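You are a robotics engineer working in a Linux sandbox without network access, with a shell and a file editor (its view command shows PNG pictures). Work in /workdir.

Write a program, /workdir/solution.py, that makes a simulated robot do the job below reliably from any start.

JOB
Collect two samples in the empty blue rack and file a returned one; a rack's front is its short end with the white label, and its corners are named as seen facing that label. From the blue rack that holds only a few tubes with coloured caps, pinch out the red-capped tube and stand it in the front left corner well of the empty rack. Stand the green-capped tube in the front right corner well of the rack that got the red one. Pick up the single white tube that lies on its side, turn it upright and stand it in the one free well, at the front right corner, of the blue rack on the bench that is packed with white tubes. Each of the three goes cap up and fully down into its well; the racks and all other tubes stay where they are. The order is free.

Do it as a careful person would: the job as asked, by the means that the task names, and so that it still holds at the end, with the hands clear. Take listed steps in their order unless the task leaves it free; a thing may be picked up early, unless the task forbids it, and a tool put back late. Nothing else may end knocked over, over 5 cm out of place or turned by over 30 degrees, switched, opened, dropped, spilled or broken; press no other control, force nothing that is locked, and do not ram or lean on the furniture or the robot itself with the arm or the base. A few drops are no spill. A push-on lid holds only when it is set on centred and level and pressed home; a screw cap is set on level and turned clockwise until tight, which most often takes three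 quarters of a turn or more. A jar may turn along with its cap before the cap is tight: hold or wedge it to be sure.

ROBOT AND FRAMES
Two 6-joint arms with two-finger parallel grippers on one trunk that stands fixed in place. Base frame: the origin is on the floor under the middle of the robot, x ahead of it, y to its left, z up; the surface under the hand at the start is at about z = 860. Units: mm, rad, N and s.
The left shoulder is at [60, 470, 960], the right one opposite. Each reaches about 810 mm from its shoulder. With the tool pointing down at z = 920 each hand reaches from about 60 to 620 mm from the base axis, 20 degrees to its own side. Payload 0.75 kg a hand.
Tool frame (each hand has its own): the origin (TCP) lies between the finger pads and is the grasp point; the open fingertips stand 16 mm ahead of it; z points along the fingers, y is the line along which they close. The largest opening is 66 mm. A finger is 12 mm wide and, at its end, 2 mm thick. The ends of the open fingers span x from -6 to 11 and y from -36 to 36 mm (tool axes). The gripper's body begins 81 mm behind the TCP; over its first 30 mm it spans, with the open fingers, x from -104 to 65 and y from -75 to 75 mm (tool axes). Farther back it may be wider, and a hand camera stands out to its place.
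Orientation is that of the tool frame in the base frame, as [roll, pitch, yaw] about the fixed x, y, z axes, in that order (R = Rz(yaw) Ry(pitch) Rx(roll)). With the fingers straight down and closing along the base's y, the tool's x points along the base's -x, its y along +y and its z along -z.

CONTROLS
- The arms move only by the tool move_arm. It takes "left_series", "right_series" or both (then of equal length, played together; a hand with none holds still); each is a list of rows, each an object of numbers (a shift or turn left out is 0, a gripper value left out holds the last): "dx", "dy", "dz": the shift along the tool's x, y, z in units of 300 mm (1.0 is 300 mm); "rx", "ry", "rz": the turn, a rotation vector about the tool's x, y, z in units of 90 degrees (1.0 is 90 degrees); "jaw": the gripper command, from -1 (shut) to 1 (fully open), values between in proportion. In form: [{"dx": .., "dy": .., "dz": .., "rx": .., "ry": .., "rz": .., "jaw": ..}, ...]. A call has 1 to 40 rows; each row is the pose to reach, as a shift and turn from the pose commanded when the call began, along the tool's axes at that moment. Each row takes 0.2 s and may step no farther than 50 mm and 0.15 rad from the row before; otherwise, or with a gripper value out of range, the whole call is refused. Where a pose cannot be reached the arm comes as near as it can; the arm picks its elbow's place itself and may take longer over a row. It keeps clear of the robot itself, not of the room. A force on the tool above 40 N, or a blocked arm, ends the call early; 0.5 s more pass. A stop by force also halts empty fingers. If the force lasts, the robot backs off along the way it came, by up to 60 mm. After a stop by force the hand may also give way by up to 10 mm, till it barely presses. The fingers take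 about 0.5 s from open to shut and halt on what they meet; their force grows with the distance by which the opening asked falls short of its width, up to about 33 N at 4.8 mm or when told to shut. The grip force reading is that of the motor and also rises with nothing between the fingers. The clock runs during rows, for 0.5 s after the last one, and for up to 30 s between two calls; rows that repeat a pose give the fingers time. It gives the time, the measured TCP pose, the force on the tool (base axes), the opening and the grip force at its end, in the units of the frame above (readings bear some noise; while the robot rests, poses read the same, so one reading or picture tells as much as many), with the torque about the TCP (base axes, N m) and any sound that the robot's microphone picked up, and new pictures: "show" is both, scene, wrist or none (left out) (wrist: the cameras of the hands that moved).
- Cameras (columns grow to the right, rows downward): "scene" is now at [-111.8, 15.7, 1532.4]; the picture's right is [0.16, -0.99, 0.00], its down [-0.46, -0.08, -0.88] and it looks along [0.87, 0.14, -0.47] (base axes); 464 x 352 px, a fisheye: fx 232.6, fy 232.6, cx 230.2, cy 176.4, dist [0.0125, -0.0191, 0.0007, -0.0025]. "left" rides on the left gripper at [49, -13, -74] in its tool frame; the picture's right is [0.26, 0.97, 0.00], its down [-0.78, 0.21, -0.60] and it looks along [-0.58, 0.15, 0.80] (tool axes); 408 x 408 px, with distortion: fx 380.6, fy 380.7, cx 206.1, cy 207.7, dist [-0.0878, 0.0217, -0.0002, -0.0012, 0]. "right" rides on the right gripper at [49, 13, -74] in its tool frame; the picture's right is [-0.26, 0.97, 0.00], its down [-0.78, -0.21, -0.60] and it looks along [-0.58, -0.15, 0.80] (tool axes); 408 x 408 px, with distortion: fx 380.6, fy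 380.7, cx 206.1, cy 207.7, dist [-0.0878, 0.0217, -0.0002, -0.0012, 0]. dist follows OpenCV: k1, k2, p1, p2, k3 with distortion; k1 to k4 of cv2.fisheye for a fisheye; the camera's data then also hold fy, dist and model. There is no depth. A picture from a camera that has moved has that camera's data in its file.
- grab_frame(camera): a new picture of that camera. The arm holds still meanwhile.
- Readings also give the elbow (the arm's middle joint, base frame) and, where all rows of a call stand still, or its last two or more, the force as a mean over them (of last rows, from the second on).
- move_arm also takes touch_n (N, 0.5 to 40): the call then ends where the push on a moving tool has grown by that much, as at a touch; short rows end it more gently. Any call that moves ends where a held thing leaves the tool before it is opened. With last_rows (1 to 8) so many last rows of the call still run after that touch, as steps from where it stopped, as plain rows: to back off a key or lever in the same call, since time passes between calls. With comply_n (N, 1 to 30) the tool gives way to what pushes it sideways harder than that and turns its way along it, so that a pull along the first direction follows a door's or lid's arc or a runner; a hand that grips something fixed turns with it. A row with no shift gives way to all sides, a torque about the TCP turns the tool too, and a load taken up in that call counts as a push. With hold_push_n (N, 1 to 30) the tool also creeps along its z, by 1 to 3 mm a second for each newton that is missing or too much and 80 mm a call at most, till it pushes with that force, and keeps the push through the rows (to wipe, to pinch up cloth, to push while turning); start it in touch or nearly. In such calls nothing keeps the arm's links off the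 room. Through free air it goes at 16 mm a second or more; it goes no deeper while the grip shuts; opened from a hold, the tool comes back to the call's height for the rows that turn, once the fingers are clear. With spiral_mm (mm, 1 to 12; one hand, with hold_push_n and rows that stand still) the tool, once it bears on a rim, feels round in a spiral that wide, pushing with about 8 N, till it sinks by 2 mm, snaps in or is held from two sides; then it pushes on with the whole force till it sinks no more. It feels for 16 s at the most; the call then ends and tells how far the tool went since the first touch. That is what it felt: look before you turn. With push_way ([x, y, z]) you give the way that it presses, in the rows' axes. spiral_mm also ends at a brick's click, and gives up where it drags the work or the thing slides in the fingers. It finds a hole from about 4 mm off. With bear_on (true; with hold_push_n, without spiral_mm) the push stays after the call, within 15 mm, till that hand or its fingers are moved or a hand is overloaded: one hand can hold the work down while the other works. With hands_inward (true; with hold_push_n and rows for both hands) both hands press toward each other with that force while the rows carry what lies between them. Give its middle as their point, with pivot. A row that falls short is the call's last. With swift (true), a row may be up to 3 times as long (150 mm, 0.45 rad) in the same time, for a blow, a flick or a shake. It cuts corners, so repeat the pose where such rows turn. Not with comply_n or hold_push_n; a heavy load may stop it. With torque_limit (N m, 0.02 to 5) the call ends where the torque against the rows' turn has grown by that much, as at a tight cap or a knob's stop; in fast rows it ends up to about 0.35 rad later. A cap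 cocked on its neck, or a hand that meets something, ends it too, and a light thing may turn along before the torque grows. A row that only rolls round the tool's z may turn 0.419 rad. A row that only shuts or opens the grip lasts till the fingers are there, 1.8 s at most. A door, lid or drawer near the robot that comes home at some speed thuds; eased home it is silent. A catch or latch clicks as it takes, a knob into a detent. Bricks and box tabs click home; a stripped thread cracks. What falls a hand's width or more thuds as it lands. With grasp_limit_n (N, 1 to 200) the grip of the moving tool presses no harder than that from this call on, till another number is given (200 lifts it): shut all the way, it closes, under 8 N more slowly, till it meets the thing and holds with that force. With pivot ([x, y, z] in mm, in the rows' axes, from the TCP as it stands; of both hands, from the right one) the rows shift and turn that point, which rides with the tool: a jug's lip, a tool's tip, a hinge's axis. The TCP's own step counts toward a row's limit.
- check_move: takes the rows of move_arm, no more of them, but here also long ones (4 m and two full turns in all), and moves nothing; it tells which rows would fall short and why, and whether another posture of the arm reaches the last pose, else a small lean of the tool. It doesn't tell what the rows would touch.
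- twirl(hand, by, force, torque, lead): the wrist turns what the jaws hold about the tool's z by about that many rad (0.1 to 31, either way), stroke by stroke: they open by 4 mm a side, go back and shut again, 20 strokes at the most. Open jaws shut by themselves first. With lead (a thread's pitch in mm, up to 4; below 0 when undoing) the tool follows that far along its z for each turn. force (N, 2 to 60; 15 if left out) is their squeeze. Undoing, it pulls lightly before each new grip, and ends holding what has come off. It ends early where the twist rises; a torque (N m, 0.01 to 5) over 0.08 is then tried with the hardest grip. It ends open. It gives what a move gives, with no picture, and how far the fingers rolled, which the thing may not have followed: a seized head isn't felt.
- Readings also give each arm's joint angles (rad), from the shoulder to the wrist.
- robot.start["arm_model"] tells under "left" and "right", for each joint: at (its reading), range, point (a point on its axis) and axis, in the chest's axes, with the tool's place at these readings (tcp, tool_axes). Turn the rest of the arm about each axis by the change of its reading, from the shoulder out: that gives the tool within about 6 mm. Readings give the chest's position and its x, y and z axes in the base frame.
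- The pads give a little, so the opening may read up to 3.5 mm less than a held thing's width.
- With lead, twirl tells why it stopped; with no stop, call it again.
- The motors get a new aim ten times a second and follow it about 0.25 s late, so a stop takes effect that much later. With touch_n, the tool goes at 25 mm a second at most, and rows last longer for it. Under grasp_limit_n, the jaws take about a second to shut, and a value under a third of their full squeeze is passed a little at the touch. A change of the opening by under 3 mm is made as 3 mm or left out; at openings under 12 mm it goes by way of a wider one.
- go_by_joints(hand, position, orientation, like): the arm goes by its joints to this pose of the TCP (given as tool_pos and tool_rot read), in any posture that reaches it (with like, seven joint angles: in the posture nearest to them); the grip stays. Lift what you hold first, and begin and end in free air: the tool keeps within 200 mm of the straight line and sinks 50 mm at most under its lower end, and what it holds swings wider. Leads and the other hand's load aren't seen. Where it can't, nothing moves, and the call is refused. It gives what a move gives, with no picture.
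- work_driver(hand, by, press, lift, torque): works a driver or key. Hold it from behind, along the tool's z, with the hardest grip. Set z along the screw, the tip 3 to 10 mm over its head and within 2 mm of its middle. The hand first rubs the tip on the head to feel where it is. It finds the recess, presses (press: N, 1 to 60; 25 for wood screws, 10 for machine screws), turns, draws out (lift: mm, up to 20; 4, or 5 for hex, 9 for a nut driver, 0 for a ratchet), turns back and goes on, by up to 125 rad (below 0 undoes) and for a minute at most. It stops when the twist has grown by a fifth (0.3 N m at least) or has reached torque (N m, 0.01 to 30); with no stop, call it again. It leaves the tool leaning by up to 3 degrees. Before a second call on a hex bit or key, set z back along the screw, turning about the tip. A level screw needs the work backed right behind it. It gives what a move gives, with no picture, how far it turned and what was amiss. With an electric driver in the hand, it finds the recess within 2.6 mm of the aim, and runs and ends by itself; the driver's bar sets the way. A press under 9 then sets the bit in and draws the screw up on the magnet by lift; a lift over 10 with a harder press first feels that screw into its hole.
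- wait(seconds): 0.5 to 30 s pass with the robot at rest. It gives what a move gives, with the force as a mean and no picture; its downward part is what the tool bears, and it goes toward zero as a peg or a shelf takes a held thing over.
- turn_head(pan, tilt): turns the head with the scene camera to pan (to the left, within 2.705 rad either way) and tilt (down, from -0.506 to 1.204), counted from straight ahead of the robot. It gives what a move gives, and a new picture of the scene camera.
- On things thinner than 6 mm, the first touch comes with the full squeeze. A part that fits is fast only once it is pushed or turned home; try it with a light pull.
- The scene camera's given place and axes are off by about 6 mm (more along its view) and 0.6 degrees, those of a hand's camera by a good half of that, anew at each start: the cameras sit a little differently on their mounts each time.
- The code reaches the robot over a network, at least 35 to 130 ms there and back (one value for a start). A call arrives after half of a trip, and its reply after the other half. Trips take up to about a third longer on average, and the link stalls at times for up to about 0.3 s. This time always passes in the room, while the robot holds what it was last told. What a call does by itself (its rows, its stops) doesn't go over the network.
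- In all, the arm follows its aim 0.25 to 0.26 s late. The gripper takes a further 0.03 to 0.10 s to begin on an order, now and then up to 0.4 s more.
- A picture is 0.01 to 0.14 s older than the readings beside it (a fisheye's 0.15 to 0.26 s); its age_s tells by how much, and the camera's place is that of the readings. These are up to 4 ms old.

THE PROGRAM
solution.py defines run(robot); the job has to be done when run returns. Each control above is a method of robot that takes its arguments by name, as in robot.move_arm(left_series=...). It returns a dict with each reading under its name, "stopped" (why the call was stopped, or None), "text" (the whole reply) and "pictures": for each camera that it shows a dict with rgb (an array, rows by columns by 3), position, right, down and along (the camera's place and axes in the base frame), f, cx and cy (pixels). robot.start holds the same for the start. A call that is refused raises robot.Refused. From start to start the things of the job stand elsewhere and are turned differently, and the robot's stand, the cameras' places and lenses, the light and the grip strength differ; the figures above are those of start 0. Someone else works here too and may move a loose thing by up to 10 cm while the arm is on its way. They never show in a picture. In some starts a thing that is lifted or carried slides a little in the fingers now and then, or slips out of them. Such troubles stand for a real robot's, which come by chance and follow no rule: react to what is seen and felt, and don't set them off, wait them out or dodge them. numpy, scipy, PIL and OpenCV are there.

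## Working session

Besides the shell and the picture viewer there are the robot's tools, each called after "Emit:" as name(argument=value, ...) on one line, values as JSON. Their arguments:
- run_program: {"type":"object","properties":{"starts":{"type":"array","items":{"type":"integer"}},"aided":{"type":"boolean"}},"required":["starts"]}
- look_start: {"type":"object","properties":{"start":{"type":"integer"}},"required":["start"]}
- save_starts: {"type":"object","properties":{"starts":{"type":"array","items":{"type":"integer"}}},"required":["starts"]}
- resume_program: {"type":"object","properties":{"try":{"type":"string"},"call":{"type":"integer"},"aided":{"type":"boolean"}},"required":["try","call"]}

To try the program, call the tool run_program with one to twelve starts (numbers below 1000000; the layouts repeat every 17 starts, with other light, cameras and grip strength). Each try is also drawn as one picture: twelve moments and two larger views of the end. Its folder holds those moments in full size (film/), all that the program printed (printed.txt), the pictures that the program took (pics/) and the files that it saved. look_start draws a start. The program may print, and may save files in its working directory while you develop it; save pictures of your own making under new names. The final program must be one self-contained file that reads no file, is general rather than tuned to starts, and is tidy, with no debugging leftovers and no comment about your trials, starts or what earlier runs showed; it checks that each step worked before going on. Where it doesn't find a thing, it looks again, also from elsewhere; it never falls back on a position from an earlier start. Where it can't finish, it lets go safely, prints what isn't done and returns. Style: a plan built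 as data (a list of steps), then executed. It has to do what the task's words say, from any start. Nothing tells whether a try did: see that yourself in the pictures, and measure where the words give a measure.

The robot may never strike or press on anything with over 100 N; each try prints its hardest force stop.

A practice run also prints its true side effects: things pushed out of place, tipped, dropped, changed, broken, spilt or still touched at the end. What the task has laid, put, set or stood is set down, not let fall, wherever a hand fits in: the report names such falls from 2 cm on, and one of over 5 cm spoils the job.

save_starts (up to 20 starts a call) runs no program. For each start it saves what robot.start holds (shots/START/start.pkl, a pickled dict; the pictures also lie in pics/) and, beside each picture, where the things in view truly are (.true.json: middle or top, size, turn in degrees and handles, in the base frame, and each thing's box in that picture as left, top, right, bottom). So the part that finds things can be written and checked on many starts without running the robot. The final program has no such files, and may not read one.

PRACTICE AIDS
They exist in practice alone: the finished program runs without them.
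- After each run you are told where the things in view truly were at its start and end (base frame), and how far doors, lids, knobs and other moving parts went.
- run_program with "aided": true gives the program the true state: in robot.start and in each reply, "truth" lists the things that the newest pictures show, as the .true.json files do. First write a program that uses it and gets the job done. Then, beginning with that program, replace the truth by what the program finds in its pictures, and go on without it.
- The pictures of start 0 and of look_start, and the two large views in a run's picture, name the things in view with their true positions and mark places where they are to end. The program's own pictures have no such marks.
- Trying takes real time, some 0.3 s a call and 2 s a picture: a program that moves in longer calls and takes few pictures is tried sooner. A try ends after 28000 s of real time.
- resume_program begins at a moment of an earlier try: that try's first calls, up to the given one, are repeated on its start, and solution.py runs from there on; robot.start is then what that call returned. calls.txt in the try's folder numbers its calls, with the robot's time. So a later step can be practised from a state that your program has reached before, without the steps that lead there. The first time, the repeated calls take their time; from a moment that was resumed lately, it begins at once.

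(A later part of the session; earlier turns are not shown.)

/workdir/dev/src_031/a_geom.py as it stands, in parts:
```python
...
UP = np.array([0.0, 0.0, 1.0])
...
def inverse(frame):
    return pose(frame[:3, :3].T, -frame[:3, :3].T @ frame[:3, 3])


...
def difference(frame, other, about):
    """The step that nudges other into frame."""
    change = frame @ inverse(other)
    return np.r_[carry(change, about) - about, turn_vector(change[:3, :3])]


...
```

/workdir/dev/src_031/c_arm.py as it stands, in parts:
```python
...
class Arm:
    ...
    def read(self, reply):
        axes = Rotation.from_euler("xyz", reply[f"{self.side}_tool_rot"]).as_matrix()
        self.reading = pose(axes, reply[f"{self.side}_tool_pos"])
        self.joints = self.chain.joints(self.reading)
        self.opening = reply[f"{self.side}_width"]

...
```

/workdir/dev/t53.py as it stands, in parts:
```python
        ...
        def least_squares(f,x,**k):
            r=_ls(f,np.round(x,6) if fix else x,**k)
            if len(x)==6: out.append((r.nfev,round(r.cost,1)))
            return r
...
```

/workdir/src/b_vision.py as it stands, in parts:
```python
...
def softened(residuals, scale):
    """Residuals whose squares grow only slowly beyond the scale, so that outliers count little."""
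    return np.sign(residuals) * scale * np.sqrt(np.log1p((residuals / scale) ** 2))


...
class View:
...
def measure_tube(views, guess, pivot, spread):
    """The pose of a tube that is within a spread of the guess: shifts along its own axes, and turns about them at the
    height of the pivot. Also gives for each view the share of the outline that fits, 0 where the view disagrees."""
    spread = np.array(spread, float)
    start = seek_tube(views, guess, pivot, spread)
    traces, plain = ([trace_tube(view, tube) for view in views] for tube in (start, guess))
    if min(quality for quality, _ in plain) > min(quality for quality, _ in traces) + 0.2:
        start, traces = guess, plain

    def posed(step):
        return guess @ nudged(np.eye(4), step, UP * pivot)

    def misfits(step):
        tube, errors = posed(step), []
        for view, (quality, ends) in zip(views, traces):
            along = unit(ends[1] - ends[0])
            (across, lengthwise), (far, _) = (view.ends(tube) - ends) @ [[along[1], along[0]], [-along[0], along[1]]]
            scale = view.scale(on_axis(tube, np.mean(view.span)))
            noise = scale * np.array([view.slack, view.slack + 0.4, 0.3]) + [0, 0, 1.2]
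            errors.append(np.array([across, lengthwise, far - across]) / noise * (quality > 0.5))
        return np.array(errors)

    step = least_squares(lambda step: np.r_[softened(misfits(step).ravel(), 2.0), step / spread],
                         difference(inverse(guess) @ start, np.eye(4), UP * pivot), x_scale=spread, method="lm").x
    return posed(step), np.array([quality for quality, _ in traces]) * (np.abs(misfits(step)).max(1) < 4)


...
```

```bash
cd /workdir; python3 - <<'E'
p='src/b_vision.py'
s=open(p).read()
old='''    step = least_squares(lambda step: np.r_[softened(misfits(step).ravel(), 2.0), step / spread],
                         difference(inverse(guess) @ start, np.eye(4), UP * pivot), x_scale=spread, method="lm").x
'''
new='''    step = difference(inverse(guess) @ start, np.eye(4), UP * pivot).round(6)
    step = least_squares(lambda step: np.r_[softened(misfits(step).ravel(), 2.0), step / spread], step,
                         x_scale=spread, method="lm").x
'''
assert old in s
open(p,'w').write(s.replace(old,new))
E
cat src/c_arm.py src/d_world.py
```

```text
# ---------------------------------------------------------------- the arms

HAND_BALLS = np.array([(x, y, z, 25.0) for x in (-79, -40, 0, 40) for y in (-50, -17, 17, 50) for z in (-106, -135)]
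                      + [(49, 0, -85, 28), (0, 0, -170, 55), (0, -35, -60, 25), (0, 35, -60, 25)])
FINGER_BALLS = np.array([(0, -25, -15, 30), (0, 25, -15, 30), (10, 0, 20, 25)])
WAIST_SLACK = 0.0026


def gap(balls, others):
    distances = np.linalg.norm(balls[:, None, :3] - others[:, :3], axis=2)
    return float((distances - balls[:, 3:] - others[:, 3]).min())


def shortfall(value, wanted, scale):
    return max(0.0, (wanted - value) / scale) ** 2


def intrusion(tool):
    """How far the hand reaches into the far corners of the bench, where the instruments stand."""
    (x, y, _), radii = carry(tool, HAND_BALLS[:, :3]).T, HAND_BALLS[:, 3]
    return (np.minimum(x - INSTRUMENTS_X, np.maximum(INSTRUMENTS_Y[0] - y, y - INSTRUMENTS_Y[1])) + radii).max()


def pinched(held):
    """A tube's pose in the tool frame once the fingers have drawn it into their middle plane."""
    axis, height = unit(held[:3, 2] * [1, 0, 1]), (FINGERTIP - held[:3, 3]) @ held[:3, 2]
    return pose(np.c_[np.cross([0, 1, 0], axis), [0, 1, 0], axis], on_axis(held, height) * [1, 0, 1] - height * axis)


class Chain:
    """An arm's kinematics. Its joints: waist, shoulder, elbow (0 when straight), forearm roll, wrist, hand roll."""

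    def __init__(self, start, side):
        model = start["arm_model"][side]
        shoulder, elbow, wrist = (np.array(model["point"][k], float) for k in (1, 3, 5))
        self.shoulder = shoulder @ np.array(start["chest axes"], float) + start["chest position"]
        links = [elbow - shoulder, wrist - elbow, model["tcp"] - wrist]
        self.upper, self.fore, self.hand = np.linalg.norm(links, axis=1)

    def links(self, joints):
        """The frames after each joint and that of the tool."""
        frame, frames = pose(None, self.shoulder), []
        for angle, about_z, length in zip(joints, (1, 0, 0, 1, 0, 1), (0, 0, self.upper, self.fore, 0, 0)):
            c, s = np.cos(angle), np.sin(angle)
            rotation = [[c, -s, 0], [s, c, 0], [0, 0, 1]] if about_z else [[c, 0, s], [0, 1, 0], [-s, 0, c]]
            frame = frame @ pose(rotation, (0, 0, length))
            frames.append(frame)
        return frames + [frame @ pose(None, (0, 0, self.hand))]

    def tool(self, joints):
        return self.links(joints)[-1]

    def joints(self, tool):
        """Out of reach, the elbow comes out as 0."""
        span = tool[:3, 3] - self.hand * tool[:3, 2] - self.shoulder
        cosine = (span @ span - self.upper ** 2 - self.fore ** 2) / (2 * self.upper * self.fore)
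        elbow = np.arccos(np.clip(cosine, -1, 1))
        shoulder = (np.arctan2(np.hypot(*span[:2]), span[2])
                    - np.arctan2(self.fore * np.sin(elbow), self.upper + self.fore * np.cos(elbow)))
        wrist = (turn(UP * heading(span)) @ turn([0, shoulder + elbow, 0])).T @ tool[:3, :3]
        return np.array([heading(span), shoulder, elbow, np.arctan2(wrist[1, 2], wrist[0, 2]),
                         np.arccos(np.clip(wrist[2, 2], -1, 1)), np.arctan2(wrist[2, 1], -wrist[2, 0])])


class Arm:
    """One arm. Poses given to it and taken from it are true poses, as far as its reading errors are known.
    held is the pose of the tube in its fingers, in the tool frame."""

    LEAST_LAG = np.array([[-3, -9, -8, -4, -5, -6], [3, 22, 9, 5, 6, 6]]) / 1000

    def __init__(self, robot, side):
        self.robot, self.side, self.chain = robot, side, Chain(robot.start, side)
        self.errors = np.zeros(12)
        self.lag = self.LEAST_LAG.copy()
        self.read(robot.start)
        self.command = self.reading
        self.held = self.other = None
        self.mount = self.given_mount = inverse(self.reading) @ camera_pose(robot.start["pictures"][side])

    def read(self, reply):
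        axes = Rotation.from_euler("xyz", reply[f"{self.side}_tool_rot"]).as_matrix()
        self.reading = pose(axes, reply[f"{self.side}_tool_pos"])
        self.joints = self.chain.joints(self.reading)
        self.opening = reply[f"{self.side}_width"]

    def tool(self, joints=None, errors=None):
        joints = self.joints if joints is None else joints
        errors = self.errors if errors is None else errors
        return nudged(self.chain.tool(joints + errors[:6]), errors[6:], self.chain.shoulder)

    def joints_for(self, tool):
        base = nudged(np.eye(4), self.errors[6:], self.chain.shoulder)
        return self.chain.joints(inverse(base) @ tool) - self.errors[:6]

    def strain(self, tool):
        """How awkward a pose is for the arm: about 1 when it is near a limit, far more beyond."""
        _, shoulder, elbow, forearm, wrist, roll = self.joints_for(tool)
        excess = np.array([(1.05 - elbow) / 0.3, (elbow - 2.3) / 0.3, (shoulder - 1.1) / 0.2, (0.7 - wrist) / 0.3,
                           (wrist - 1.85) / 0.2, (abs(forearm) - 1.0) / 0.8, (abs(roll) - 2.3) / 0.5])
        return float((np.maximum(excess, 0) ** 3).sum() + 0.1 * forearm ** 2 + 0.02 * roll ** 2
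                     + shortfall(-intrusion(tool), 0, 6))

    def bearing(self, point):
        return heading(point - self.chain.shoulder)

    def bulk(self, tool, fingers=True):
        """Balls (centre, radius) that cover the hand and the forearm."""
        links = self.chain.links(self.joints_for(tool))
        forearm = np.linspace(links[2][:3, 3], links[3][:3, 3], 5)
        hand = np.vstack([HAND_BALLS, FINGER_BALLS]) if fingers else HAND_BALLS
        return np.r_[np.c_[carry(tool, hand[:, :3]), hand[:, 3]], np.c_[forearm, np.full(5, 45.0)]]

    def leeway(self, tool):
        """The least gap to the other arm on the way to a pose."""
        obstacle = self.other.bulk(self.other.tool())
        way = np.linspace(self.joints, self.joints_for(tool), 9)[1:]
        return min(gap(self.bulk(self.tool(joints)), obstacle) for joints in way)

    def lowest(self):
        """The height of the fingertips or of the held tube, whichever is lower."""
        points = [FINGERTIP] if self.held is None else [FINGERTIP, *on_axis(self.held, [0, TUBE_LENGTH])]
        return carry(self.tool(), points)[:, 2].min()

    def holds_cap(self):
        """Whether the tube's foot points ahead of the fingers, so that it can be stood in a well."""
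        return self.held[2, 2] < -0.55

    def camera(self, picture):
        return self.tool(picture.joints) @ self.mount

    def move(self, commands, opening=None, **options):
        """Commands these poses in one call, takes both arms' readings and checks that no tube was lost."""
        rows = []
        for command in commands:
            step = inverse(self.command) @ command
            values = np.r_[step[:3, 3] / 300, turn_vector(step[:3, :3]) / (np.pi / 2)].tolist()
            rows.append(dict(zip(("dx", "dy", "dz", "rx", "ry", "rz"), values)))
            if opening is not None:
                rows[-1]["jaw"] = float(2 * opening / FULL_OPENING - 1)
        try:
            reply = self.robot.move_arm(**{f"{self.side}_series": rows}, **options)
        except self.robot.Refused as refusal:
            raise Trouble(f"a move was refused: {refusal}") from refusal
        self.read(reply)
        self.other.read(reply)
        self.command = self.reading if reply["stopped"] else commands[-1]
        for arm in (self, self.other):
            if arm.held is not None and arm.opening < GRIP_WIDTHS[0]:
                arm.held = None
                raise Slipped(carry(arm.tool(), FINGERTIP))
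        return reply

    def picture(self):
        reply = self.move([self.command], show="wrist")
        return Picture(reply["pictures"][self.side], self.joints, self.opening)

    def play(self, commands, opening=None):
        """Commands these poses one after the other and tells whether the arm got through them."""
        calls = [commands[first:first + 40] for first in range(0, len(commands), 40)]
        return not any(self.move(call, opening)["stopped"] for call in calls)

    def set_opening(self, opening):
        self.play([self.command] * 3, opening)

    def grip(self, tube):
        """Shuts the fingers on a tube at this pose. Tells whether they hold it."""
        self.set_opening(0)
        if GRIP_WIDTHS[0] < self.opening < GRIP_WIDTHS[1]:
            self.held = pinched(inverse(self.tool()) @ tube)
        else:
            self.set_opening(PINCH_OPENING)
        return self.held is not None

    def release(self):
        self.held = None
        self.set_opening(PINCH_OPENING)

    def sweep(self, tool, opening=None, pace=1.0):
        """Goes to a pose with all joints turning evenly and the height changing evenly, allowing for friction."""
        start, goal = self.chain.joints(self.command), self.joints_for(tool)
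        goal = goal - np.where(goal > self.joints, *self.LEAST_LAG)
        end = self.chain.tool(goal)
        parts = np.linspace(0, 1, 9)[:, None]
        path = [self.chain.tool(joints) for joints in start + parts * (goal - start)]
        steps = np.array([difference(b, a, a[:3, 3]) for a, b in zip(path, path[1:])])
        count = 8 / pace * (np.linalg.norm(steps.reshape(-1, 2, 3), axis=2) / [30, 0.11]).max()
        commands = []
        for part in np.linspace(0, 1, int(count) + 3)[1:]:
            eased = part + 0.25 * np.sin(np.pi * part) * part
            command = self.chain.tool(start + eased * (goal - start))
            command[2, 3] = self.command[2, 3] + eased * (end[2, 3] - self.command[2, 3])
            commands.append(command)
        self.lag = self.LEAST_LAG.copy()
        return self.play(commands, opening)

    def shift(self, shift, stride=10.0):
        """Shifts the command without turning it, and learns how far each joint lags."""
        before = self.joints
        parts = np.linspace(0, 1, int(np.linalg.norm(shift) / stride) + 2)[1:]
        arrived = self.play([shifted(self.command, part * shift) for part in parts])
        lag, moved = self.joints - self.chain.joints(self.command), self.joints - before
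        self.lag = np.array([np.where(moved > 0.002, lag, np.minimum(self.lag[0], lag)),
                             np.where(moved < -0.002, lag, np.maximum(self.lag[1], lag))])
        return arrived

    def poise(self, tool):
        """Comes to a pose from straight above, so that the joints already lag as they do in a descent."""
        self.sweep(shifted(tool, UP * 28))
        self.sweep(tool)

    def sink(self, point, goal, steer):
        """One step of a descent of a point of the tool; gives how far above the goal it ends.
        Shoulder and elbow must not turn back, so it steers only slightly toward or away from the shoulder.
        The waist is pushed through its friction when it has to turn, and is otherwise aimed at the goal."""
        here, reach = carry(self.tool(), point), apart(goal, self.chain.shoulder)
        axes = turn(UP * self.joints[0])
        out, side, up = (goal - here) @ axes
        lead = (self.chain.joints(self.command)[0] - self.joints[0]) * reach
        if steer and abs(side) > 0.35:
            side = 0.65 * side + np.sign(side) * max(0.0, WAIST_SLACK * reach - np.sign(side) * lead)
        else:
            side = side - lead
        self.shift(axes @ [np.clip(0.5 * out, -0.2 * abs(up), 0.2 * abs(up)), side, up], stride=4.0)
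        return carry(self.tool(), point)[2] - goal[2]

    def descend(self, point, goal, heights):
        """Lowers a point of the tool through these heights over the goal. Tells whether nothing held it up."""
        for height in heights:
            left = [np.inf]
            while left[-1] > 1.8:
                if len(left) > 2 + (height > 20) and left[-1] > left[-2] - 1.2:
                    return False
                left.append(self.sink(point, goal + UP * height, height >= 2))
        return True

    def creep(self, point, goal, weights=(1, 1, 0.3)):
        """A short step that brings a point of the tool to the goal; gives the error that is left.
        Each joint sticks until its command is far enough ahead."""
        def miss(shift):
            aim = self.chain.joints(shifted(self.command, shift))
            return goal - carry(self.tool(np.clip(self.joints, aim + self.lag[0], aim + self.lag[1])), point)

        plain = goal - carry(self.tool(), point)
        shift, tried = plain, []
        for _ in range(30):
            error = miss(shift)
            tried.append((np.linalg.norm(np.r_[error * weights, 0.04 * (shift - plain)]), *shift))
            shift = shift + 0.6 * error * weights
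        self.shift(np.array(min(tried)[1:]), stride=4.0)
        return carry(self.tool(), point) - goal


# ---------------------------------------------------------------- what is known about the arms and the racks

HALF_TURN = level(0, 0, 0, np.pi)


@dataclass(eq=False)
class Rack:
    packed: bool
    slot: slice
    caps: dict = field(default_factory=dict)
    front_known: bool = False


class Map:
    """A Kalman filter over both arms' reading errors and the racks' places, fed with the sightings of racks."""

    ARM_SPREAD = np.array([0.015, 0.015, 0.02, 0.04, 0.035, 0.03, 3, 3, 2, 0.006, 0.006, 0.006])
    RACK_SPREAD = np.array([100, 100, 1.0])
    SIGHTING_SPREAD = np.array([0.4, 0.4, 0.5, 0.004, 0.004, 0.002])

    def __init__(self, arms):
        self.slots = {arm: slice(12 * k, 12 * k + 12) for k, arm in enumerate(arms)}
        self.state = np.zeros(12 * len(arms))
        self.covariance = np.diag(np.tile(self.ARM_SPREAD, len(arms)) ** 2)
        self.racks = []

    def frame(self, rack, state=None):
        x, y, yaw = (self.state if state is None else state)[rack.slot]
        return level(x, y, RACK_Z, yaw)

    def add(self, packed, frame):
        rack = Rack(packed, slice(len(self.state), len(self.state) + 3))
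        self.state, self.covariance = np.pad(self.state, (0, 3)), np.pad(self.covariance, (0, 3))
        self.racks.append(rack)
        self.relocate(rack, frame)
        return rack

    def relocate(self, rack, frame):
        self.state[rack.slot] = *frame[:2, 3], heading(frame[:, 0])
        self.covariance[rack.slot], self.covariance[:, rack.slot] = 0, 0
        self.covariance[rack.slot, rack.slot] = np.diag(self.RACK_SPREAD ** 2)

    def loosen(self, slot, spread):
        self.covariance[slot, slot] += np.diag(np.square(spread))

    def support(self, point):
        """The height of what lies under a point."""
        for rack in self.racks:
            if (np.abs(carry(inverse(self.frame(rack)), point)[:2]) < RACK_HALF).all():
                return RACK_Z + CAP_Z * rack.packed
        return BENCH_Z

    def clearance(self, point):
        """The level distance from a point to the nearest rack."""
        return min(np.linalg.norm(np.maximum(np.abs(carry(inverse(self.frame(rack)), point)[:2]) - RACK_HALF, 0))
                   for rack in self.racks)

    def compare(self, arm, rack, sighting, state):
        """How far a sighting is from what this state predicts, how that depends on the state, and its noise."""
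        def misfit(state):
            frame = self.frame(rack, state)
            predicted = arm.tool(sighting.picture.joints, state[self.slots[arm]]) @ arm.mount
            return difference(frame @ sighting.camera, predicted, frame[:3, 3])

        here, slope = misfit(state), np.zeros((6, len(state)))
        for k in np.r_[self.slots[arm], rack.slot]:
            slope[:, k] = (here - misfit(state + 1e-5 * (np.arange(len(state)) == k))) / 1e-5
        roughness = max(1.0, np.linalg.norm(sighting.camera[:3, 3]) / 220) ** 2 * max(1.0, 60 / sighting.marks)
        return here, slope, np.diag((roughness * self.SIGHTING_SPREAD) ** 2)

    def surprise(self, arm, rack, sighting):
        """In standard deviations."""
        misfit, slope, noise = self.compare(arm, rack, sighting, self.state)
        return float(np.sqrt(misfit @ np.linalg.solve(slope @ self.covariance @ slope.T + noise, misfit)))

    def learn(self, arm, rack, sighting):
        state = self.state
        for _ in range(2):
            misfit, slope, noise = self.compare(arm, rack, sighting, state)
            gain = self.covariance @ slope.T @ np.linalg.inv(slope @ self.covariance @ slope.T + noise)
            state = self.state + gain @ (misfit + slope @ (state - self.state))
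        self.state, self.covariance = state, self.covariance - gain @ slope @ self.covariance
        for each, slot in self.slots.items():
            each.errors = state[slot]

    def absorb(self, arm, rack, sighting):
        """Learns from a sighting, first turned to agree with the rack's frame. The rack may have been moved."""
        seen = arm.camera(sighting.picture) @ inverse(sighting.camera)
        if seen[:3, 0] @ self.frame(rack)[:3, 0] < 0:
            sighting.camera, seen = HALF_TURN @ sighting.camera, seen @ HALF_TURN
        self.loosen(self.slots[arm], 0.02 * self.ARM_SPREAD)
        self.loosen(rack.slot, [0.1, 0.1, 0.001])
        if self.surprise(arm, rack, sighting) > 5:
            rack.front_known &= apart(seen[:, 3], self.frame(rack)[:, 3]) < 8
            self.relocate(rack, seen)
        if self.surprise(arm, rack, sighting) > 5:
            self.loosen(self.slots[arm], 0.3 * self.ARM_SPREAD)
        self.learn(arm, rack, sighting)
```

```bash
cd /workdir; cat src/e_look.py
```

```text
# ---------------------------------------------------------------- moving about and looking

LEANS = np.arange(0, 0.8, 0.13)
SWINGS = np.arange(-6, 7) * 0.25
GAZE = np.array([-0.49, 0.0, 0.87])
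BENCH_MIDDLE = np.array([400.0, 0.0, BENCH_Z])
BENCH_SPOTS = [np.array([x, y, BENCH_Z]) for x in (290, 420, 560) for y in (-320, -160, 0, 160, 320)]


class Scout:
    """Both arms, moved safely, and what their cameras find on the bench."""

    def __init__(self, robot):
        self.arms = [Arm(robot, "left"), Arm(robot, "right")]
        self.arms[0].other, self.arms[1].other = self.arms[::-1]
        self.map = Map(self.arms)
        self.racks = {}

    def centre(self, rack):
        return self.map.frame(rack)[:3, 3]

    def nearest_arm(self, point):
        return min(self.arms, key=lambda arm: apart(arm.chain.shoulder, point))

    def rise(self, arm):
        for _ in range(3):
            if arm.lowest() < TRAVEL_Z - 5:
                arm.shift(UP * (TRAVEL_Z + 10 - arm.lowest()))

    def go(self, arm, tool, opening=None):
        """Travels to a pose above everything on the racks; the other arm makes room if its hand is empty."""
        self.rise(arm)
        if arm.other.held is None and arm.leeway(tool) < 20:
            self.park(arm.other)
        if not any(arm.sweep(tool, opening, pace) for pace in (1.0, 0.5, 0.3)):
            raise Trouble(f"the {arm.side} arm was stopped on its way")

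    def park(self, arm):
        self.rise(arm)
        position = arm.chain.shoulder * [1, 0.8, 1] + [230, 0, 80]
        arm.sweep(pose(leaning(arm.bearing(position), 0.1), position))

    def view(self, arm, target, distance, bearing, lean=0.15):
        """The pose from which the arm's camera best sees a point, roughly along a bearing, and its cost."""
        eye = arm.mount[:3, 3]
        aim = eye + distance * unit(GAZE - [0, eye[1] / 120, 0])
        options = []
        for swing, tilt in product(SWINGS, LEANS):
            azimuth = arm.bearing(target) + swing
            tool = placed(leaning(azimuth, tilt), aim, target)
            options.append((arm.strain(tool) + 1.5 * wrapped(azimuth - bearing) ** 2 + 3 * (tilt - lean) ** 2
                            + shortfall(carry(tool, FINGERTIP)[2], TRAVEL_Z + 10, 10), tool))
        other = arm.other
        for cost, tool in sorted(options, key=lambda option: option[0]):
            sight_line = np.c_[np.linspace(carry(tool, eye), target, 8)[:-2], np.zeros(6)]
            if other.held is None or (arm.leeway(tool) > 20 and gap(sight_line, other.bulk(other.tool())) > 15):
                return cost, tool
        return np.inf, None

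    def look(self, arm, target, distance, bearing, lean=0.15):
        """A picture of a point; None if the arm cannot bring its camera there."""
        cost, tool = self.view(arm, target, distance, bearing, lean)
        if cost > 5:
            return None
        other = arm.other
        if other.held is None and gap(other.bulk(other.tool()), np.array([[*target, 170.0]])) < 0:
            self.park(other)
        self.go(arm, tool, FULL_OPENING if arm.held is None else None)
        return arm.picture()

    def scan(self, near):
        """Pictures of the bench, spot by spot from a point outward, and then again from other sides."""
        for swing in (0, 0.7, -0.7):
            for spot in sorted(BENCH_SPOTS, key=lambda spot: apart(spot, near)):
                arm = self.nearest_arm(spot - [0, swing, 0])
                arm = arm if arm.held is None else arm.other
                picture = self.look(arm, spot, 330, arm.bearing(spot) + swing)
                if picture:
                    yield arm, picture

    def calibrate(self):
        """Finds each camera's seat from its own fingers, seen against the bench."""
        for arm in self.arms:
            fits = []
            for ahead, swing in ((440, 0.2), (380, -0.3), (380, 0.7)):
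                spot = arm.chain.shoulder * [0, 0.65, 0] + [ahead, 0, BENCH_Z + 140]
                self.go(arm, pose(leaning(arm.bearing(spot) + swing, 0.2), spot))
                pictures = []
                for opening in (53, 33, 13):
                    arm.set_opening(opening)
                    pictures.append(arm.picture())
                fits.append(fit_mount(pictures, arm.given_mount))
                arm.mount, quality = max(fits, key=lambda fit: fit[1])
                if quality > 0.85:
                    break

    # ------------------------------------------------------------ racks

    def identify(self, packed, sighting, seen):
        """The known rack that a sighting at this frame shows, going by its place and its coloured caps."""
        count = sum(name != "white" for name in read_caps([sighting]).values())

        def doubt(rack):
            known = sum(name != "white" for name in rack.caps.values())
            return apart(seen[:, 3], self.centre(rack)) + 20 * min(abs(count - known), 3)

        return min((rack for rack in self.map.racks if rack.packed == packed), key=doubt, default=None)

    def racks_in(self, arm, picture):
        camera = arm.camera(picture)
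        return [(packed, sighting, camera @ inverse(sighting.camera))
                for packed, sighting in search_racks(picture, camera) if sighting.marks >= 20]

    def sight(self, arm, rack, picture):
        """Finds a rack in a picture that shows most of it, and learns from that."""
        for packed, sighting, seen in self.racks_in(arm, picture) if picture else []:
            if self.identify(packed, sighting, seen) is rack and apart(seen[:, 3], self.centre(rack)) < 130:
                if sighting.margin > 2.5:
                    self.map.absorb(arm, rack, sighting)
                    return sighting
        return None

    def study(self, rack):
        """Looks at a rack from several sides to learn its place, its caps and its front. Tells whether it is there."""
        sightings, votes = [], 0.0
        arms = [arm for arm in self.arms if arm.held is None]
        arms.sort(key=lambda arm: apart(arm.chain.shoulder, self.centre(rack)))
        if len(arms) == 1:
            self.park(arms[0].other)
        for arm, swings in [(arm, swings) for swings in ((0.3, -0.3), (0.9, -0.9)) for arm in arms]:
            for swing in swings:
                centre, lengthwise = self.centre(rack), heading(self.map.frame(rack)[:3, 1])
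                to_end = wrapped(2 * (lengthwise - arm.bearing(centre))) / 2
                bearing = arm.bearing(centre) + swing + np.clip(to_end, -0.3, 0.3)
                distance = np.clip(apart(arm.chain.shoulder, centre) - 400, 235, 320)
                sighting = self.sight(arm, rack, self.look(arm, centre, distance, bearing, 0.2))
                if sighting:
                    sightings.append(sighting)
                    votes += label_vote(sighting) + (free_well_vote(sighting) if rack.packed else 0)
            if arm is arms[-1] and (not sightings or (len(sightings) >= 3 and (rack.front_known or abs(votes) > 0.9))):
                break
        if len(sightings) < 2:
            return False
        if not rack.front_known and votes < -0.2:
            self.map.state[rack.slot.stop - 1] += np.pi
            sightings = [replace(sighting, camera=HALF_TURN @ sighting.camera) for sighting in sightings]
        rack.front_known = True
        rack.caps = {} if rack.packed else read_caps(sightings)
        return True

    def find_racks(self):
        """Finds the packed rack, the source rack with its coloured caps and the empty one."""
        for arm, picture in self.scan(BENCH_MIDDLE):
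            for packed, _, seen in self.racks_in(arm, picture):
                if any(apart(seen[:, 3], self.centre(rack)) < 70 for rack in self.map.racks):
                    continue
                rack = self.map.add(packed, seen)
                if self.study(rack):
                    coloured = set(rack.caps.values()) - {"white"}
                    self.racks["packed" if packed else "source" if coloured else "empty"] = rack
                self.map.racks = list(self.racks.values())
            if len(self.racks) == 3:
                return
        raise Trouble(f"only these racks were found: {', '.join(self.racks) or 'none'}")

    def refind(self, rack):
        """Studies a rack anew, and searches for it if it is gone from its place."""
        if self.study(rack):
            return
        for arm, picture in self.scan(self.centre(rack)):
            for packed, sighting, seen in self.racks_in(arm, picture):
                if self.identify(packed, sighting, seen) is rack:
                    self.map.relocate(rack, seen)
                    rack.front_known = False
                    if self.study(rack):
                        return
        raise Lost("a rack is nowhere to be seen")

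    def track(self, arm, rack, frame):
        """Looks at a rack that is within a few millimetres of this frame. Gives the sighting and the rack's frame as
        this hand sees it. If too little of the rack shows, the sighting has no marks and the frame stays."""
        picture = arm.picture()
        expected = inverse(frame) @ arm.camera(picture)
        sighting = track_rack(picture, expected, rack.packed) or Sighting(picture, expected, 0)
        return sighting, arm.camera(picture) @ inverse(sighting.camera)

    # ------------------------------------------------------------ loose tubes

    def bars_in(self, view):
        return [bar for support in (BENCH_Z, RACK_Z)
                for bar in search_bars(view.picture, view.camera, support + TUBE_RADIUS)[:8]
                if self.map.support(middle_of(bar)) == support and bar_merits(view, bar).any()]

    def inspect(self, bar):
        """Looks at a bar from several sides. If it is a lying tube, gives its pose and its cap's colour."""
        seen, merits, nearest = [], np.zeros(2), self.nearest_arm(middle_of(bar))
        for arm, swing in [(nearest, swing) for swing in (0.5, -0.5, 0, 1.2, -1.2)] + [(nearest.other, 0)]:
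            middle = middle_of(bar)
            picture = self.look(arm, middle, 170, arm.bearing(middle) + swing, 0.0)
            view = picture and View(picture, arm.camera(picture), WHOLE)
            near = [each for each in (self.bars_in(view) if view else [])
                    if np.linalg.norm(middle_of(each) - middle) < (8 if seen else 30)]
            if near:
                bar = near[0] if near[0][:3, 2] @ bar[:3, 2] > 0 else flipped(near[0])
                seen.append((view, bar))
                merits += bar_merits(view, bar)
            fits = [measure_lying(view, flipped(each) if merits.argmax() else each, 1.8) for view, each in seen]
            clear = len(fits) >= 2 and max(quality for _, quality in fits) >= 0.8
            if (swing < 0 and not seen) or (clear and abs(merits[0] - merits[1]) > 0.3):
                break
        if not clear:
            return None
        caps = [view.project(on_skin(tube, view.camera, [39, 40, 41])) for (view, _), (tube, _) in zip(seen, fits)]
        colours = [colour_name(np.median(sample(view.picture.rgb, cap), 0)) for (view, _), cap in zip(seen, caps)]
        colour = next((name for name in ("red", "green") if name in colours), "white")
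        return max(fits, key=lambda fit: fit[1])[0], colour

    def candidates(self, near, looks):
        """Bars in so many pictures of the bench; those that seem to lie on a rack come last."""
        on_racks = []
        for arm, picture in islice(self.scan(near), looks):
            for bar in self.bars_in(View(picture, arm.camera(picture), WHOLE)):
                if bar[2, 3] > RACK_Z:
                    on_racks.append(bar)
                else:
                    yield bar
        yield from on_racks

    def find_lying(self, colour, near, looks):
        """Searches for a lying tube with this cap colour."""
        rejected = []
        for bar in self.candidates(near, looks):
            middle = middle_of(bar)
            if sum(apart(middle, place) < 15 for place in rejected) < 2:
                found = self.inspect(bar)
                if found and found[1] == colour:
                    return found[0]
                rejected.append(middle)
        return None
```

```bash
cd /workdir; cat src/f_hands.py src/g_job.py
```

```text
# ---------------------------------------------------------------- handling tubes

CAP_GRIP, BODY_GRIP = TUBE_LENGTH - 9, 13.0
TWISTS, LEANS_ALONG, BANKS = (-0.45, 0, 0.45), np.arange(-3, 6) * 0.13, np.linspace(-0.3, 0.3, 5)
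PINCH_SPREAD = (1.2, 0.5, 3.5, 0.025, 0.12, 0.01)
AZIMUTHS = np.arange(36) * np.pi / 18
PINCH_BALLS = np.array([(x, side * (PINCH_OPENING / 2 + y), z, radius) for side in (-1, 1)
                        for x, y, z, radius in ((4, 1, 12, 5), (3, 3, 2, 8), (1, 5, -10, 12))])


def hold(lean, height):
    """A tube's pose in the tool frame if leaning fingers took it from above, their tips at this height on it."""
    return inverse(placed(leaning(0, lean), FINGERTIP, UP * height))


class Crew(Scout):
    """Picks tubes up, passes them from hand to hand and stands them in wells."""

    def crowding(self, tool, rack, well):
        """How near the open fingers come to the other tubes of a rack."""
        caps = [(*carry(self.map.frame(rack), well_centre(each, CAP_Z - 4)), 5.0) for each in rack.caps if each != well]
        fingers = np.c_[carry(tool, PINCH_BALLS[:, :3]), PINCH_BALLS[:, 3]]
        return shortfall(gap(fingers, np.array(caps)), 3, 2) if caps else 0.0

    def standing_pose(self, arm, held, rack, well):
        """The best tool pose for a tube that is held like this and stands in a well, and its cost."""
        foot = carry(self.map.frame(rack), well_centre(well, -WELL_DEPTH))
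        tools = [level(*foot, yaw) @ inverse(held) for yaw in AZIMUTHS]
        inward = unit(self.centre(rack) - foot)
        costs = [arm.strain(tool) + arm.strain(shifted(tool, UP * 60)) + self.crowding(tool, rack, well)
                 + 0.3 * (1 + tool[:3, 0] @ inward) for tool in tools]
        return min(costs), tools[int(np.argmin(costs))]

    def best_hold(self, arm, *places):
        """The hold by the cap that best suits all these wells, each given with its rack, and its cost."""
        cost, lean = min((sum(self.standing_pose(arm, hold(lean, CAP_GRIP), *place)[0] for place in places)
                          + 2 * (lean - 0.2) ** 2, lean) for lean in LEANS[1:])
        return cost, hold(lean, CAP_GRIP)

    def vantage(self, rack, well, tool):
        """A point at travel height from which a hand that is turned like this sees much of the rack."""
        ahead = toward(heading(-tool[:3, 0]))
        centre, point = self.centre(rack), carry(self.map.frame(rack), well_centre(well))
        point = point - 20 * ahead if rack.packed or (centre - point) @ ahead > 25 else centre - 35 * ahead
        return point + UP * (TRAVEL_Z - RACK_Z)

    # ------------------------------------------------------------ picking up

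    def pick_standing(self, colour, rack, well, goal):
        """Pinches a tube out of its well, with a grip that also suits the well it is to go to."""
        holds = {arm: self.best_hold(arm, (rack, well), goal) for arm in self.arms}
        arm = min(holds, key=lambda arm: holds[arm][0])
        rotation = self.standing_pose(arm, holds[arm][1], rack, well)[1][:3, :3]
        self.go(arm, placed(rotation, FINGERTIP, self.vantage(rack, well, rotation) + UP * 15), PINCH_OPENING)
        far, frame = self.track(arm, rack, self.map.frame(rack))
        if not far.marks:
            raise Trouble("the rack is not where it was", rack)
        arm.poise(placed(rotation, FINGERTIP, carry(frame, well_centre(well, CAP_Z + 26))))
        arm.descend(FINGERTIP, carry(frame, well_centre(well, CAP_Z)), (19, 13))
        near, frame = self.track(arm, rack, frame)
        names = [cap_colour(sighting, well) for sighting in (far, near)]
        if colour not in names and (any(names) or whole_wells_off(far, rack.packed)):
            raise Trouble(f"the {colour} cap is not where it was", rack)
        if not arm.descend(FINGERTIP, carry(frame, well_centre(well, CAP_Z)), (7, 2, -4, CAP_GRIP - TUBE_LENGTH)):
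            raise Trouble("the fingers met something on their way down", rack)
        if not arm.grip(frame @ pose(None, well_centre(well, -WELL_DEPTH))):
            raise Trouble("the fingers did not close on the tube", rack)
        del rack.caps[well]
        self.map.loosen(rack.slot, [1, 1, 0.02])
        self.draw_out(arm)

    def draw_out(self, arm):
        """Lifts the held tube straight up until it is clear of its well, and then on to travel height."""
        foot = carry(arm.tool(), arm.held[:3, 3])
        for height in np.arange(foot[2] + 8, RACK_Z + 8, 8):
            arm.creep(arm.held[:3, 3], np.r_[foot[:2], height])
        self.rise(arm)

    def lying_pose(self, arm, tube):
        """The best tool pose for taking a lying tube by its lower body, and its cost.
        Fingers that close at a twist to the tube swing it into line, for which it needs room."""
        options, point = [], on_axis(tube, BODY_GRIP)
        for half_turn, twist, lean, bank in product((0, np.pi), TWISTS, LEANS_ALONG, BANKS):
            azimuth = heading(tube[:3, 2]) + twist
            depth = 2.6 - 4 * abs(lean) - abs(bank) * PINCH_OPENING / 4
            tool = placed(leaning(azimuth, lean) @ turn([bank, 0, half_turn]), FINGERTIP, point - UP * depth)
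            balls = [*zip(carry(tool, PINCH_BALLS[:, :3]), PINCH_BALLS[:, 3])]
            if twist:
                balls += [(point + (height - BODY_GRIP) * toward(azimuth), 10) for height in WHOLE]
            room = min(self.map.clearance(centre) - radius for centre, radius in balls)
            cost = arm.strain(tool) + 0.3 * half_turn + 4 * twist ** 2 + 3 * (lean - 0.13) ** 2 + 20 * bank ** 2
            options.append((cost + (shortfall(room, 1, 3) if tube[2, 3] < RACK_Z else 0), tool))
        return min(options, key=lambda option: option[0])

    def pinch_lying(self, arm, tube, confirmed):
        """Shuts the fingers on a lying tube's lower body, with their tips just above or lightly on what it lies on.
        If its place is confirmed, it need not show clearly from close by, where glare can hide it."""
        _, tool = self.lying_pose(arm, tube)
        self.go(arm, shifted(tool, UP * (TRAVEL_Z + 15 - carry(tool, FINGERTIP)[2])), PINCH_OPENING)
        arm.sweep(shifted(tool, UP * 45))
        for heights in ((37, 29, 22), (16, 11, 6)):
            picture = arm.picture()
            moved, quality = measure_lying(View(picture, arm.camera(picture), WHOLE), tube, 3.0)
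            if quality <= 0.5 and not confirmed:
                raise Trouble("the lying tube is not where it was")
            tool, tube = shifted(tool, on_axis(moved, BODY_GRIP) - on_axis(tube, BODY_GRIP)), moved
            if not arm.descend(FINGERTIP, carry(tool, FINGERTIP), heights):
                raise Trouble("the fingers met something on their way down")
        arm.descend(FINGERTIP, carry(tool, FINGERTIP), (2.5, 0))
        if not arm.grip(tube):
            raise Trouble("the fingers did not close on the tube")

    def pick_lying(self, arm, tube, confirmed):
        """Lifts a lying tube by its lower body. That is its narrower end, so a wide grip means trying the other one."""
        self.pinch_lying(arm, tube, confirmed)
        widest = LOWER_BODY_WIDTH
        while arm.opening > widest:
            widest, gripped = arm.opening, arm.tool() @ arm.held
            tube = lying_frame([*middle_of(gripped)[:2], tube[2, 3]], heading(-gripped[:3, 2]))
            arm.release()
            self.pinch_lying(arm, tube, True)
        self.rise(arm)

    def lay_down(self, arm):
        """Lays the held tube on a free spot of the bench beside the racks. Held by its cap, it is set down aslant."""
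        front = min(self.centre(rack)[0] for rack in self.map.racks)
        spots = [np.array([front + x, y, BENCH_Z]) for x in range(0, 121, 20) for y in range(-300, 301, 20)]
        spot = min(spots, key=lambda spot: abs(apart(arm.chain.shoulder, spot) - 400) / 50 + abs(spot[1]) / 200
                   + shortfall(self.map.clearance(spot), 70, 10))
        tilt, point = (0.7, arm.held[:3, 3]) if arm.holds_cap() else (np.pi / 2, on_axis(arm.held, BODY_GRIP))
        rotations = [turn(UP * yaw) @ turn([0, tilt, 0]) @ turn(UP * roll) @ arm.held[:3, :3].T
                     for yaw, roll in product(AZIMUTHS[::3], AZIMUTHS)]
        tools = [placed(rotation, point, spot + UP * 3) for rotation in rotations]
        tool = min(tools, key=lambda tool: arm.strain(tool) + 30 * tool[2, 2])
        self.go(arm, shifted(tool, UP * (TRAVEL_Z - BENCH_Z)))
        arm.sweep(shifted(tool, UP * 30))
        arm.descend(point, spot + UP * 3, (23, 17, 12, 8, 4, 1))
        arm.release()
        self.rise(arm)
        return spot

    # ------------------------------------------------------------ from hand to hand

    def meeting(self, giver, wanted):
        """Tool poses of both arms in which the other one holds the giver's tube as wanted."""
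        taker, start = giver.other, carry(giver.tool(), FINGERTIP)

        def poses(values):
            tube = pose(turn(UP * values[3]) @ turn([0, values[4], 0]), values[:3] * 100)
            return [tube @ level(0, 0, 0, roll) @ inverse(held) for roll, held in zip(values[5:], (giver.held, wanted))]

        def cost(values):
            giving, taking = poses(values)
            stand_off = shifted(taking, -taking[:3, 2] * 60)
            bulks = giver.bulk(giving, False), taker.bulk(taking, False)
            lowest = min(values[2] * 100, *((bulk[:, 2] - bulk[:, 3]).min() for bulk in bulks))
            return (giver.strain(giving) + taker.strain(taking) + taker.strain(stand_off)
                    + shortfall(gap(*bulks), 45, 10) + shortfall(lowest, TRAVEL_Z + 10, 10)
                    + shortfall(self.map.clearance(values[:3] * 100), 40, 40)
                    + (np.linalg.norm(values[:3] * 100 - start) / 200) ** 2)

        middle = np.r_[start[0], np.clip(start[1], -130, 130), TRAVEL_Z + 30] / 100
        seeds = [np.r_[middle, heading(taker.chain.shoulder - middle * 100) + swing, 0.9, rolls]
                 for swing in (-0.4, 0.4) for rolls in product(AZIMUTHS[::6], repeat=2)]
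        fits = [minimize(cost, seed, method="BFGS", options=dict(maxiter=25)) for seed in sorted(seeds, key=cost)[:3]]
        best = min(fits, key=lambda fit: fit.fun)
        if best.fun > 15:
            raise Trouble("the hands cannot meet with the tube held like this")
        return poses(best.x)

    def hand_over(self, giver, wanted):
        """The other hand takes the tube by its cap, so that it can hold it upright."""
        taker, (giving, taking) = giver.other, self.meeting(giver, wanted)
        self.park(taker)
        self.go(giver, giving)
        tube = giver.tool() @ giver.held
        taking = shifted(taking, on_axis(tube, CAP_GRIP) - carry(taking, FINGERTIP))
        self.go(taker, shifted(taking, tube[:3, 2] * 110), PINCH_OPENING + 6)
        views = []
        for height, aside in ((42, 25), (42, -25), (26, 0)):
            taker.sweep(shifted(taking, tube[:3, 2] * height + taking[:3, 1] * aside))
            picture = taker.picture()
            views.append(View(picture, inverse(giver.tool()) @ taker.camera(picture), UPPER_PART, 0.8))
        held, qualities = measure_tube(views, giver.held, BODY_GRIP, (2.2, 2.2, 4, 0.06, 0.09, 0.01))
        if (qualities > 0.65).sum() < 2:
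            taker.shift(tube[:3, 2] * 60)
            raise Trouble("the tube was not seen clearly in the other hand")
        for height in (17, 12, 7, 3, 0):
            taker.creep(FINGERTIP, on_axis(giver.tool() @ held, CAP_GRIP + height))
        if not taker.grip(giver.tool() @ held):
            taker.shift(tube[:3, 2] * 60)
            raise Trouble("the other hand did not get hold of the tube")
        giver.release()
        giver.shift(-giver.tool()[:3, 2] * 50)
        self.park(giver)

    # ------------------------------------------------------------ standing a tube in a well

    def post_spotter(self, arm, rack, well, swing):
        """Sets the other hand's camera to watch the well from the side. Gives the rack's frame as that hand sees it."""
        spotter = arm.other
        target = carry(self.map.frame(rack), 0.6 * well_centre(well) + UP * 10)
        across = heading(-arm.tool()[:3, 0]) + np.pi / 2
        bearing = spotter.bearing(target) + 0.6 * wrapped(2 * (across - spotter.bearing(target))) / 2 + swing
        distance = np.clip(apart(spotter.chain.shoulder, target) - 400, 260, 340)
        sighting = self.sight(spotter, rack, self.look(spotter, target, distance, bearing, 0.4))
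        if sighting is None or not rack.front_known:
            raise Trouble("the rack is not where it was", rack)
        return spotter.camera(sighting.picture) @ inverse(sighting.camera)

    def watch(self, arm, rack, frames):
        """A view of the held tube's lower part in the rack's frame, which frames holds as each hand last saw it."""
        sighting, frames[arm] = self.track(arm, rack, frames[arm])
        if arm.held is None and (sighting.marks < 20 or whole_wells_off(sighting, rack.packed)):
            raise Trouble("the rack has been moved", rack)
        return View(sighting.picture, sighting.camera, LOWER_PART, 0.25 if sighting.marks else 0.5)

    def gauge(self, arm, rack, frames):
        """The held tube's pose in the tool frame, by both hands' cameras; None unless both see it clearly."""
        views = [self.watch(each, rack, frames) for each in (arm.other, arm)]
        tool = inverse(frames[arm]) @ arm.tool()
        tube, qualities = measure_tube(views, tool @ pinched(arm.held), CAP_GRIP + 2, PINCH_SPREAD)
        return inverse(tool) @ tube if qualities.min() > 0.57 and qualities.max() > 0.7 else None

    def line_up(self, arm, rack, well, swing):
        """Brings the held tube upright just over a well, measuring it on the way. Gives the rack's frames."""
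        _, tool = self.standing_pose(arm, arm.held, rack, well)
        self.go(arm, placed(tool[:3, :3], arm.held[:3, 3], self.vantage(rack, well, tool)))
        frames = {arm.other: self.post_spotter(arm, rack, well, swing), arm: self.map.frame(rack)}
        first = self.gauge(arm, rack, frames)
        if first is None:
            raise Trouble("the tube was not seen clearly in the fingers")
        arm.held, mouth = first, carry(frames[arm], well_centre(well))
        upright = turn(np.cross(arm.tool()[:3, :3] @ first[:3, 2], frames[arm][:3, 2])) @ arm.tool()[:3, :3]
        arm.poise(placed(upright, first[:3, 3], mouth + UP * (CAP_Z + 22)))
        if not arm.descend(first[:3, 3], mouth, (34, 28, 23) if rack.packed else (34, 28, 23, 17, 12)):
            raise Trouble("the tube met something on its way down")
        second = self.gauge(arm, rack, frames)
        if second is not None:
            arm.held = second
            if np.linalg.norm(second[:3, 3] - first[:3, 3]) > 2.5:
                raise Trouble("the tube has slid in the fingers")
            arm.held = shifted(second, 0.3 * (first[:3, 3] - second[:3, 3]))
        return frames

    def insert(self, arm, rack, well, swing):
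        """Lowers the held tube into a well as far as the fingers can go, and lets go."""
        frames = self.line_up(arm, rack, well, swing)
        foot, mouth = arm.held[:3, 3], carry(frames[arm], well_centre(well))
        self.map.loosen(rack.slot, [1.5, 1.5, 0.03])
        if not arm.descend(foot, mouth, (17, 12) * rack.packed + (8, 5, 2, -2.5, -6)):
            raise Trouble("the tube landed on the well's rim")
        sighting, _ = self.track(arm.other, rack, frames[arm.other])
        if sighting.marks < 6 or whole_wells_off(sighting, rack.packed):
            self.draw_out(arm)
            raise Trouble("the rack is not seen around the tube", rack)
        fingers_above_foot = (arm.tool()[:3, :3] @ (FINGERTIP - foot))[2]
        depth = min(WELL_DEPTH - 1.5, fingers_above_foot - 2.5 - CAP_Z * rack.packed)
        arm.descend(foot, mouth, np.linspace(-6, -depth, int(depth / 6) + 1)[1:])
        arm.release()
        self.rise(arm)

    def seating(self, colour, rack, well):
        """How much too high the tube stands in the well; None if no such cap is seen there."""
        target = carry(self.map.frame(rack), 0.5 * well_centre(well))
        arm = self.nearest_arm(target)
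        for swing in (0, 0.6, -0.6):
            sighting = self.sight(arm, rack, self.look(arm, target, 200, arm.bearing(target) + swing, 0.0))
            excess = sighting and cap_excess(sighting, well, colour)
            if excess is not None:
                return excess
        return None

    def press_home(self, rack, well):
        """Pushes a tube that stands too high down with the shut fingertips."""
        arm = self.nearest_arm(carry(self.map.frame(rack), well_centre(well)))
        _, tool = self.standing_pose(arm, hold(0.1, TUBE_LENGTH), rack, well)
        self.go(arm, shifted(tool, UP * 60), 0)
        arm.sweep(shifted(tool, UP * 32))
        _, frame = self.track(arm, rack, self.map.frame(rack))
        arm.descend(FINGERTIP, carry(frame, well_centre(well, CAP_Z)), (25, 19, 14, 10, 7, 4, 1))
        self.rise(arm)


# ---------------------------------------------------------------- the job

ATTEMPTS = 16
TRIES_PER_GRIP = 6
OUT_OF_REACH = 8
SEATED = 1.2


class Job(Crew):
    """The steps of the plan, each with its checks and second tries."""

    def __init__(self, robot):
        super().__init__(robot)
        self.last_seen = {}

    def holder(self):
        return next((arm for arm in self.arms if arm.held is not None), None)

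    def destination(self, arm, goal):
        """The goal if this arm reaches it, else a spare well from which the other arm can take the tube on."""
        return goal if self.best_hold(arm, goal)[0] < OUT_OF_REACH else (self.racks["empty"], SPARE_WELL)

    def fetch(self, colour, goal):
        """Gets the tube with this cap colour into a hand, from wherever it stands or lies."""
        roles = ("source", "empty") if colour != "white" else ("empty",) if colour in self.last_seen else ()
        for looks in (0, 6, 45):
            tube = self.find_lying(colour, self.last_seen.get(colour, BENCH_MIDDLE), looks)
            if tube is not None:
                confirmed = apart(middle_of(tube), self.last_seen.get(colour, BENCH_MIDDLE)) < 5
                self.last_seen[colour] = middle_of(tube)
                costs = {arm: self.lying_pose(arm, tube)[0] + 3 * (self.destination(arm.other, goal) != goal)
                         for arm in self.arms}
                return self.pick_lying(min(costs, key=costs.get), tube, confirmed)
            for rack in (self.racks[role] for role in roles if role in self.racks):
                if looks:
                    self.refind(rack)
                for well, name in rack.caps.items():
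                    if name == colour:
                        self.last_seen[colour] = self.centre(rack)
                        return self.pick_standing(colour, rack, well, goal)
        raise Lost(f"no tube with a {colour} cap was found")

    def deliver(self, colour, goal, swing):
        """Stands the tube that a hand holds in its well, or in a spare one on the way there. Gives that place."""
        arm = self.holder()
        if not arm.holds_cap():
            self.hand_over(arm, self.best_hold(arm.other, self.destination(arm.other, goal))[1])
            arm = arm.other
        rack, well = self.destination(arm, goal)
        self.insert(arm, rack, well, swing)
        self.last_seen[colour] = self.centre(rack)
        if not self.stands(colour, rack, well, True):
            raise Trouble("it does not stand in its well", rack)
        return rack, well

    def stands(self, colour, rack, well, just_released):
        """Whether the tube stands fully down in the well. One that may stand too high is pressed home."""
        excess = self.seating(colour, rack, well)
        if just_released if excess is None else excess > SEATED:
            self.press_home(rack, well)
            excess = self.seating(colour, rack, well)
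        if excess is None or excess > SEATED:
            return False
        rack.caps[well] = colour
        return True

    def file_tube(self, colour, role, well):
        """Sees to it that the tube with this cap colour stands fully down in a well."""
        if role not in self.racks:
            raise Trouble(f"the {role} rack was not found")
        goal, doubtful, tries = (self.racks[role], well), None, 0
        for _ in range(ATTEMPTS):
            try:
                for arm in self.arms:
                    self.rise(arm)
                if doubtful:
                    self.refind(doubtful)
                    doubtful = None
                if self.holder() and tries >= TRIES_PER_GRIP:
                    self.last_seen[colour] = self.lay_down(self.holder())
                if not self.holder():
                    if colour in self.last_seen and self.stands(colour, *goal, False):
                        return
                    self.fetch(colour, goal)
                    tries = 0
                tries += 1
                if self.deliver(colour, goal, (0, 0.4, -0.4)[(tries - 1) % 3]) == goal:
                    return
            except Lost:
                raise
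            except Trouble as trouble:
                print(f"The {colour} tube: {trouble}.")
                doubtful = trouble.rack or doubtful
                if isinstance(trouble, Slipped):
                    self.last_seen[colour] = trouble.place
        raise Trouble("too many attempts failed")

    def clear_hands(self):
        for arm in sorted(self.arms, key=lambda arm: arm.held is None):
            if arm.held is not None:
                self.lay_down(arm)
            self.park(arm)


@dataclass(frozen=True)
class Step:
    title: str
    action: object
    arguments: tuple = ()


SAMPLES = [
    Step("stand the red-capped tube in the empty rack's front left well", Job.file_tube, ("red", "empty", FRONT_LEFT)),
    Step("stand the green-capped tube in that rack's front right well", Job.file_tube, ("green", "empty", FRONT_RIGHT)),
]

# The samples' steps come twice: the second time they only check, unless something is amiss.
PLAN = [
    Step("calibrate the hand cameras", Job.calibrate),
    Step("find the three racks", Job.find_racks),
    *SAMPLES,
    Step("stand the lying white tube in the packed rack's free well", Job.file_tube, ("white", "packed", FRONT_RIGHT)),
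    *SAMPLES,
    Step("take the hands clear", Job.clear_hands),
]


def run(robot):
    job, undone = Job(robot), {}
    for step in PLAN:
        try:
            step.action(job, *step.arguments)
            undone.pop(step, None)
        except Trouble as trouble:
            undone[step] = trouble
            with suppress(Trouble):
                job.clear_hands()
    for step, trouble in undone.items():
        print(f"Not done: {step.title} ({trouble}).")
    if not undone:
        print("All three tubes stand in their wells.")
```

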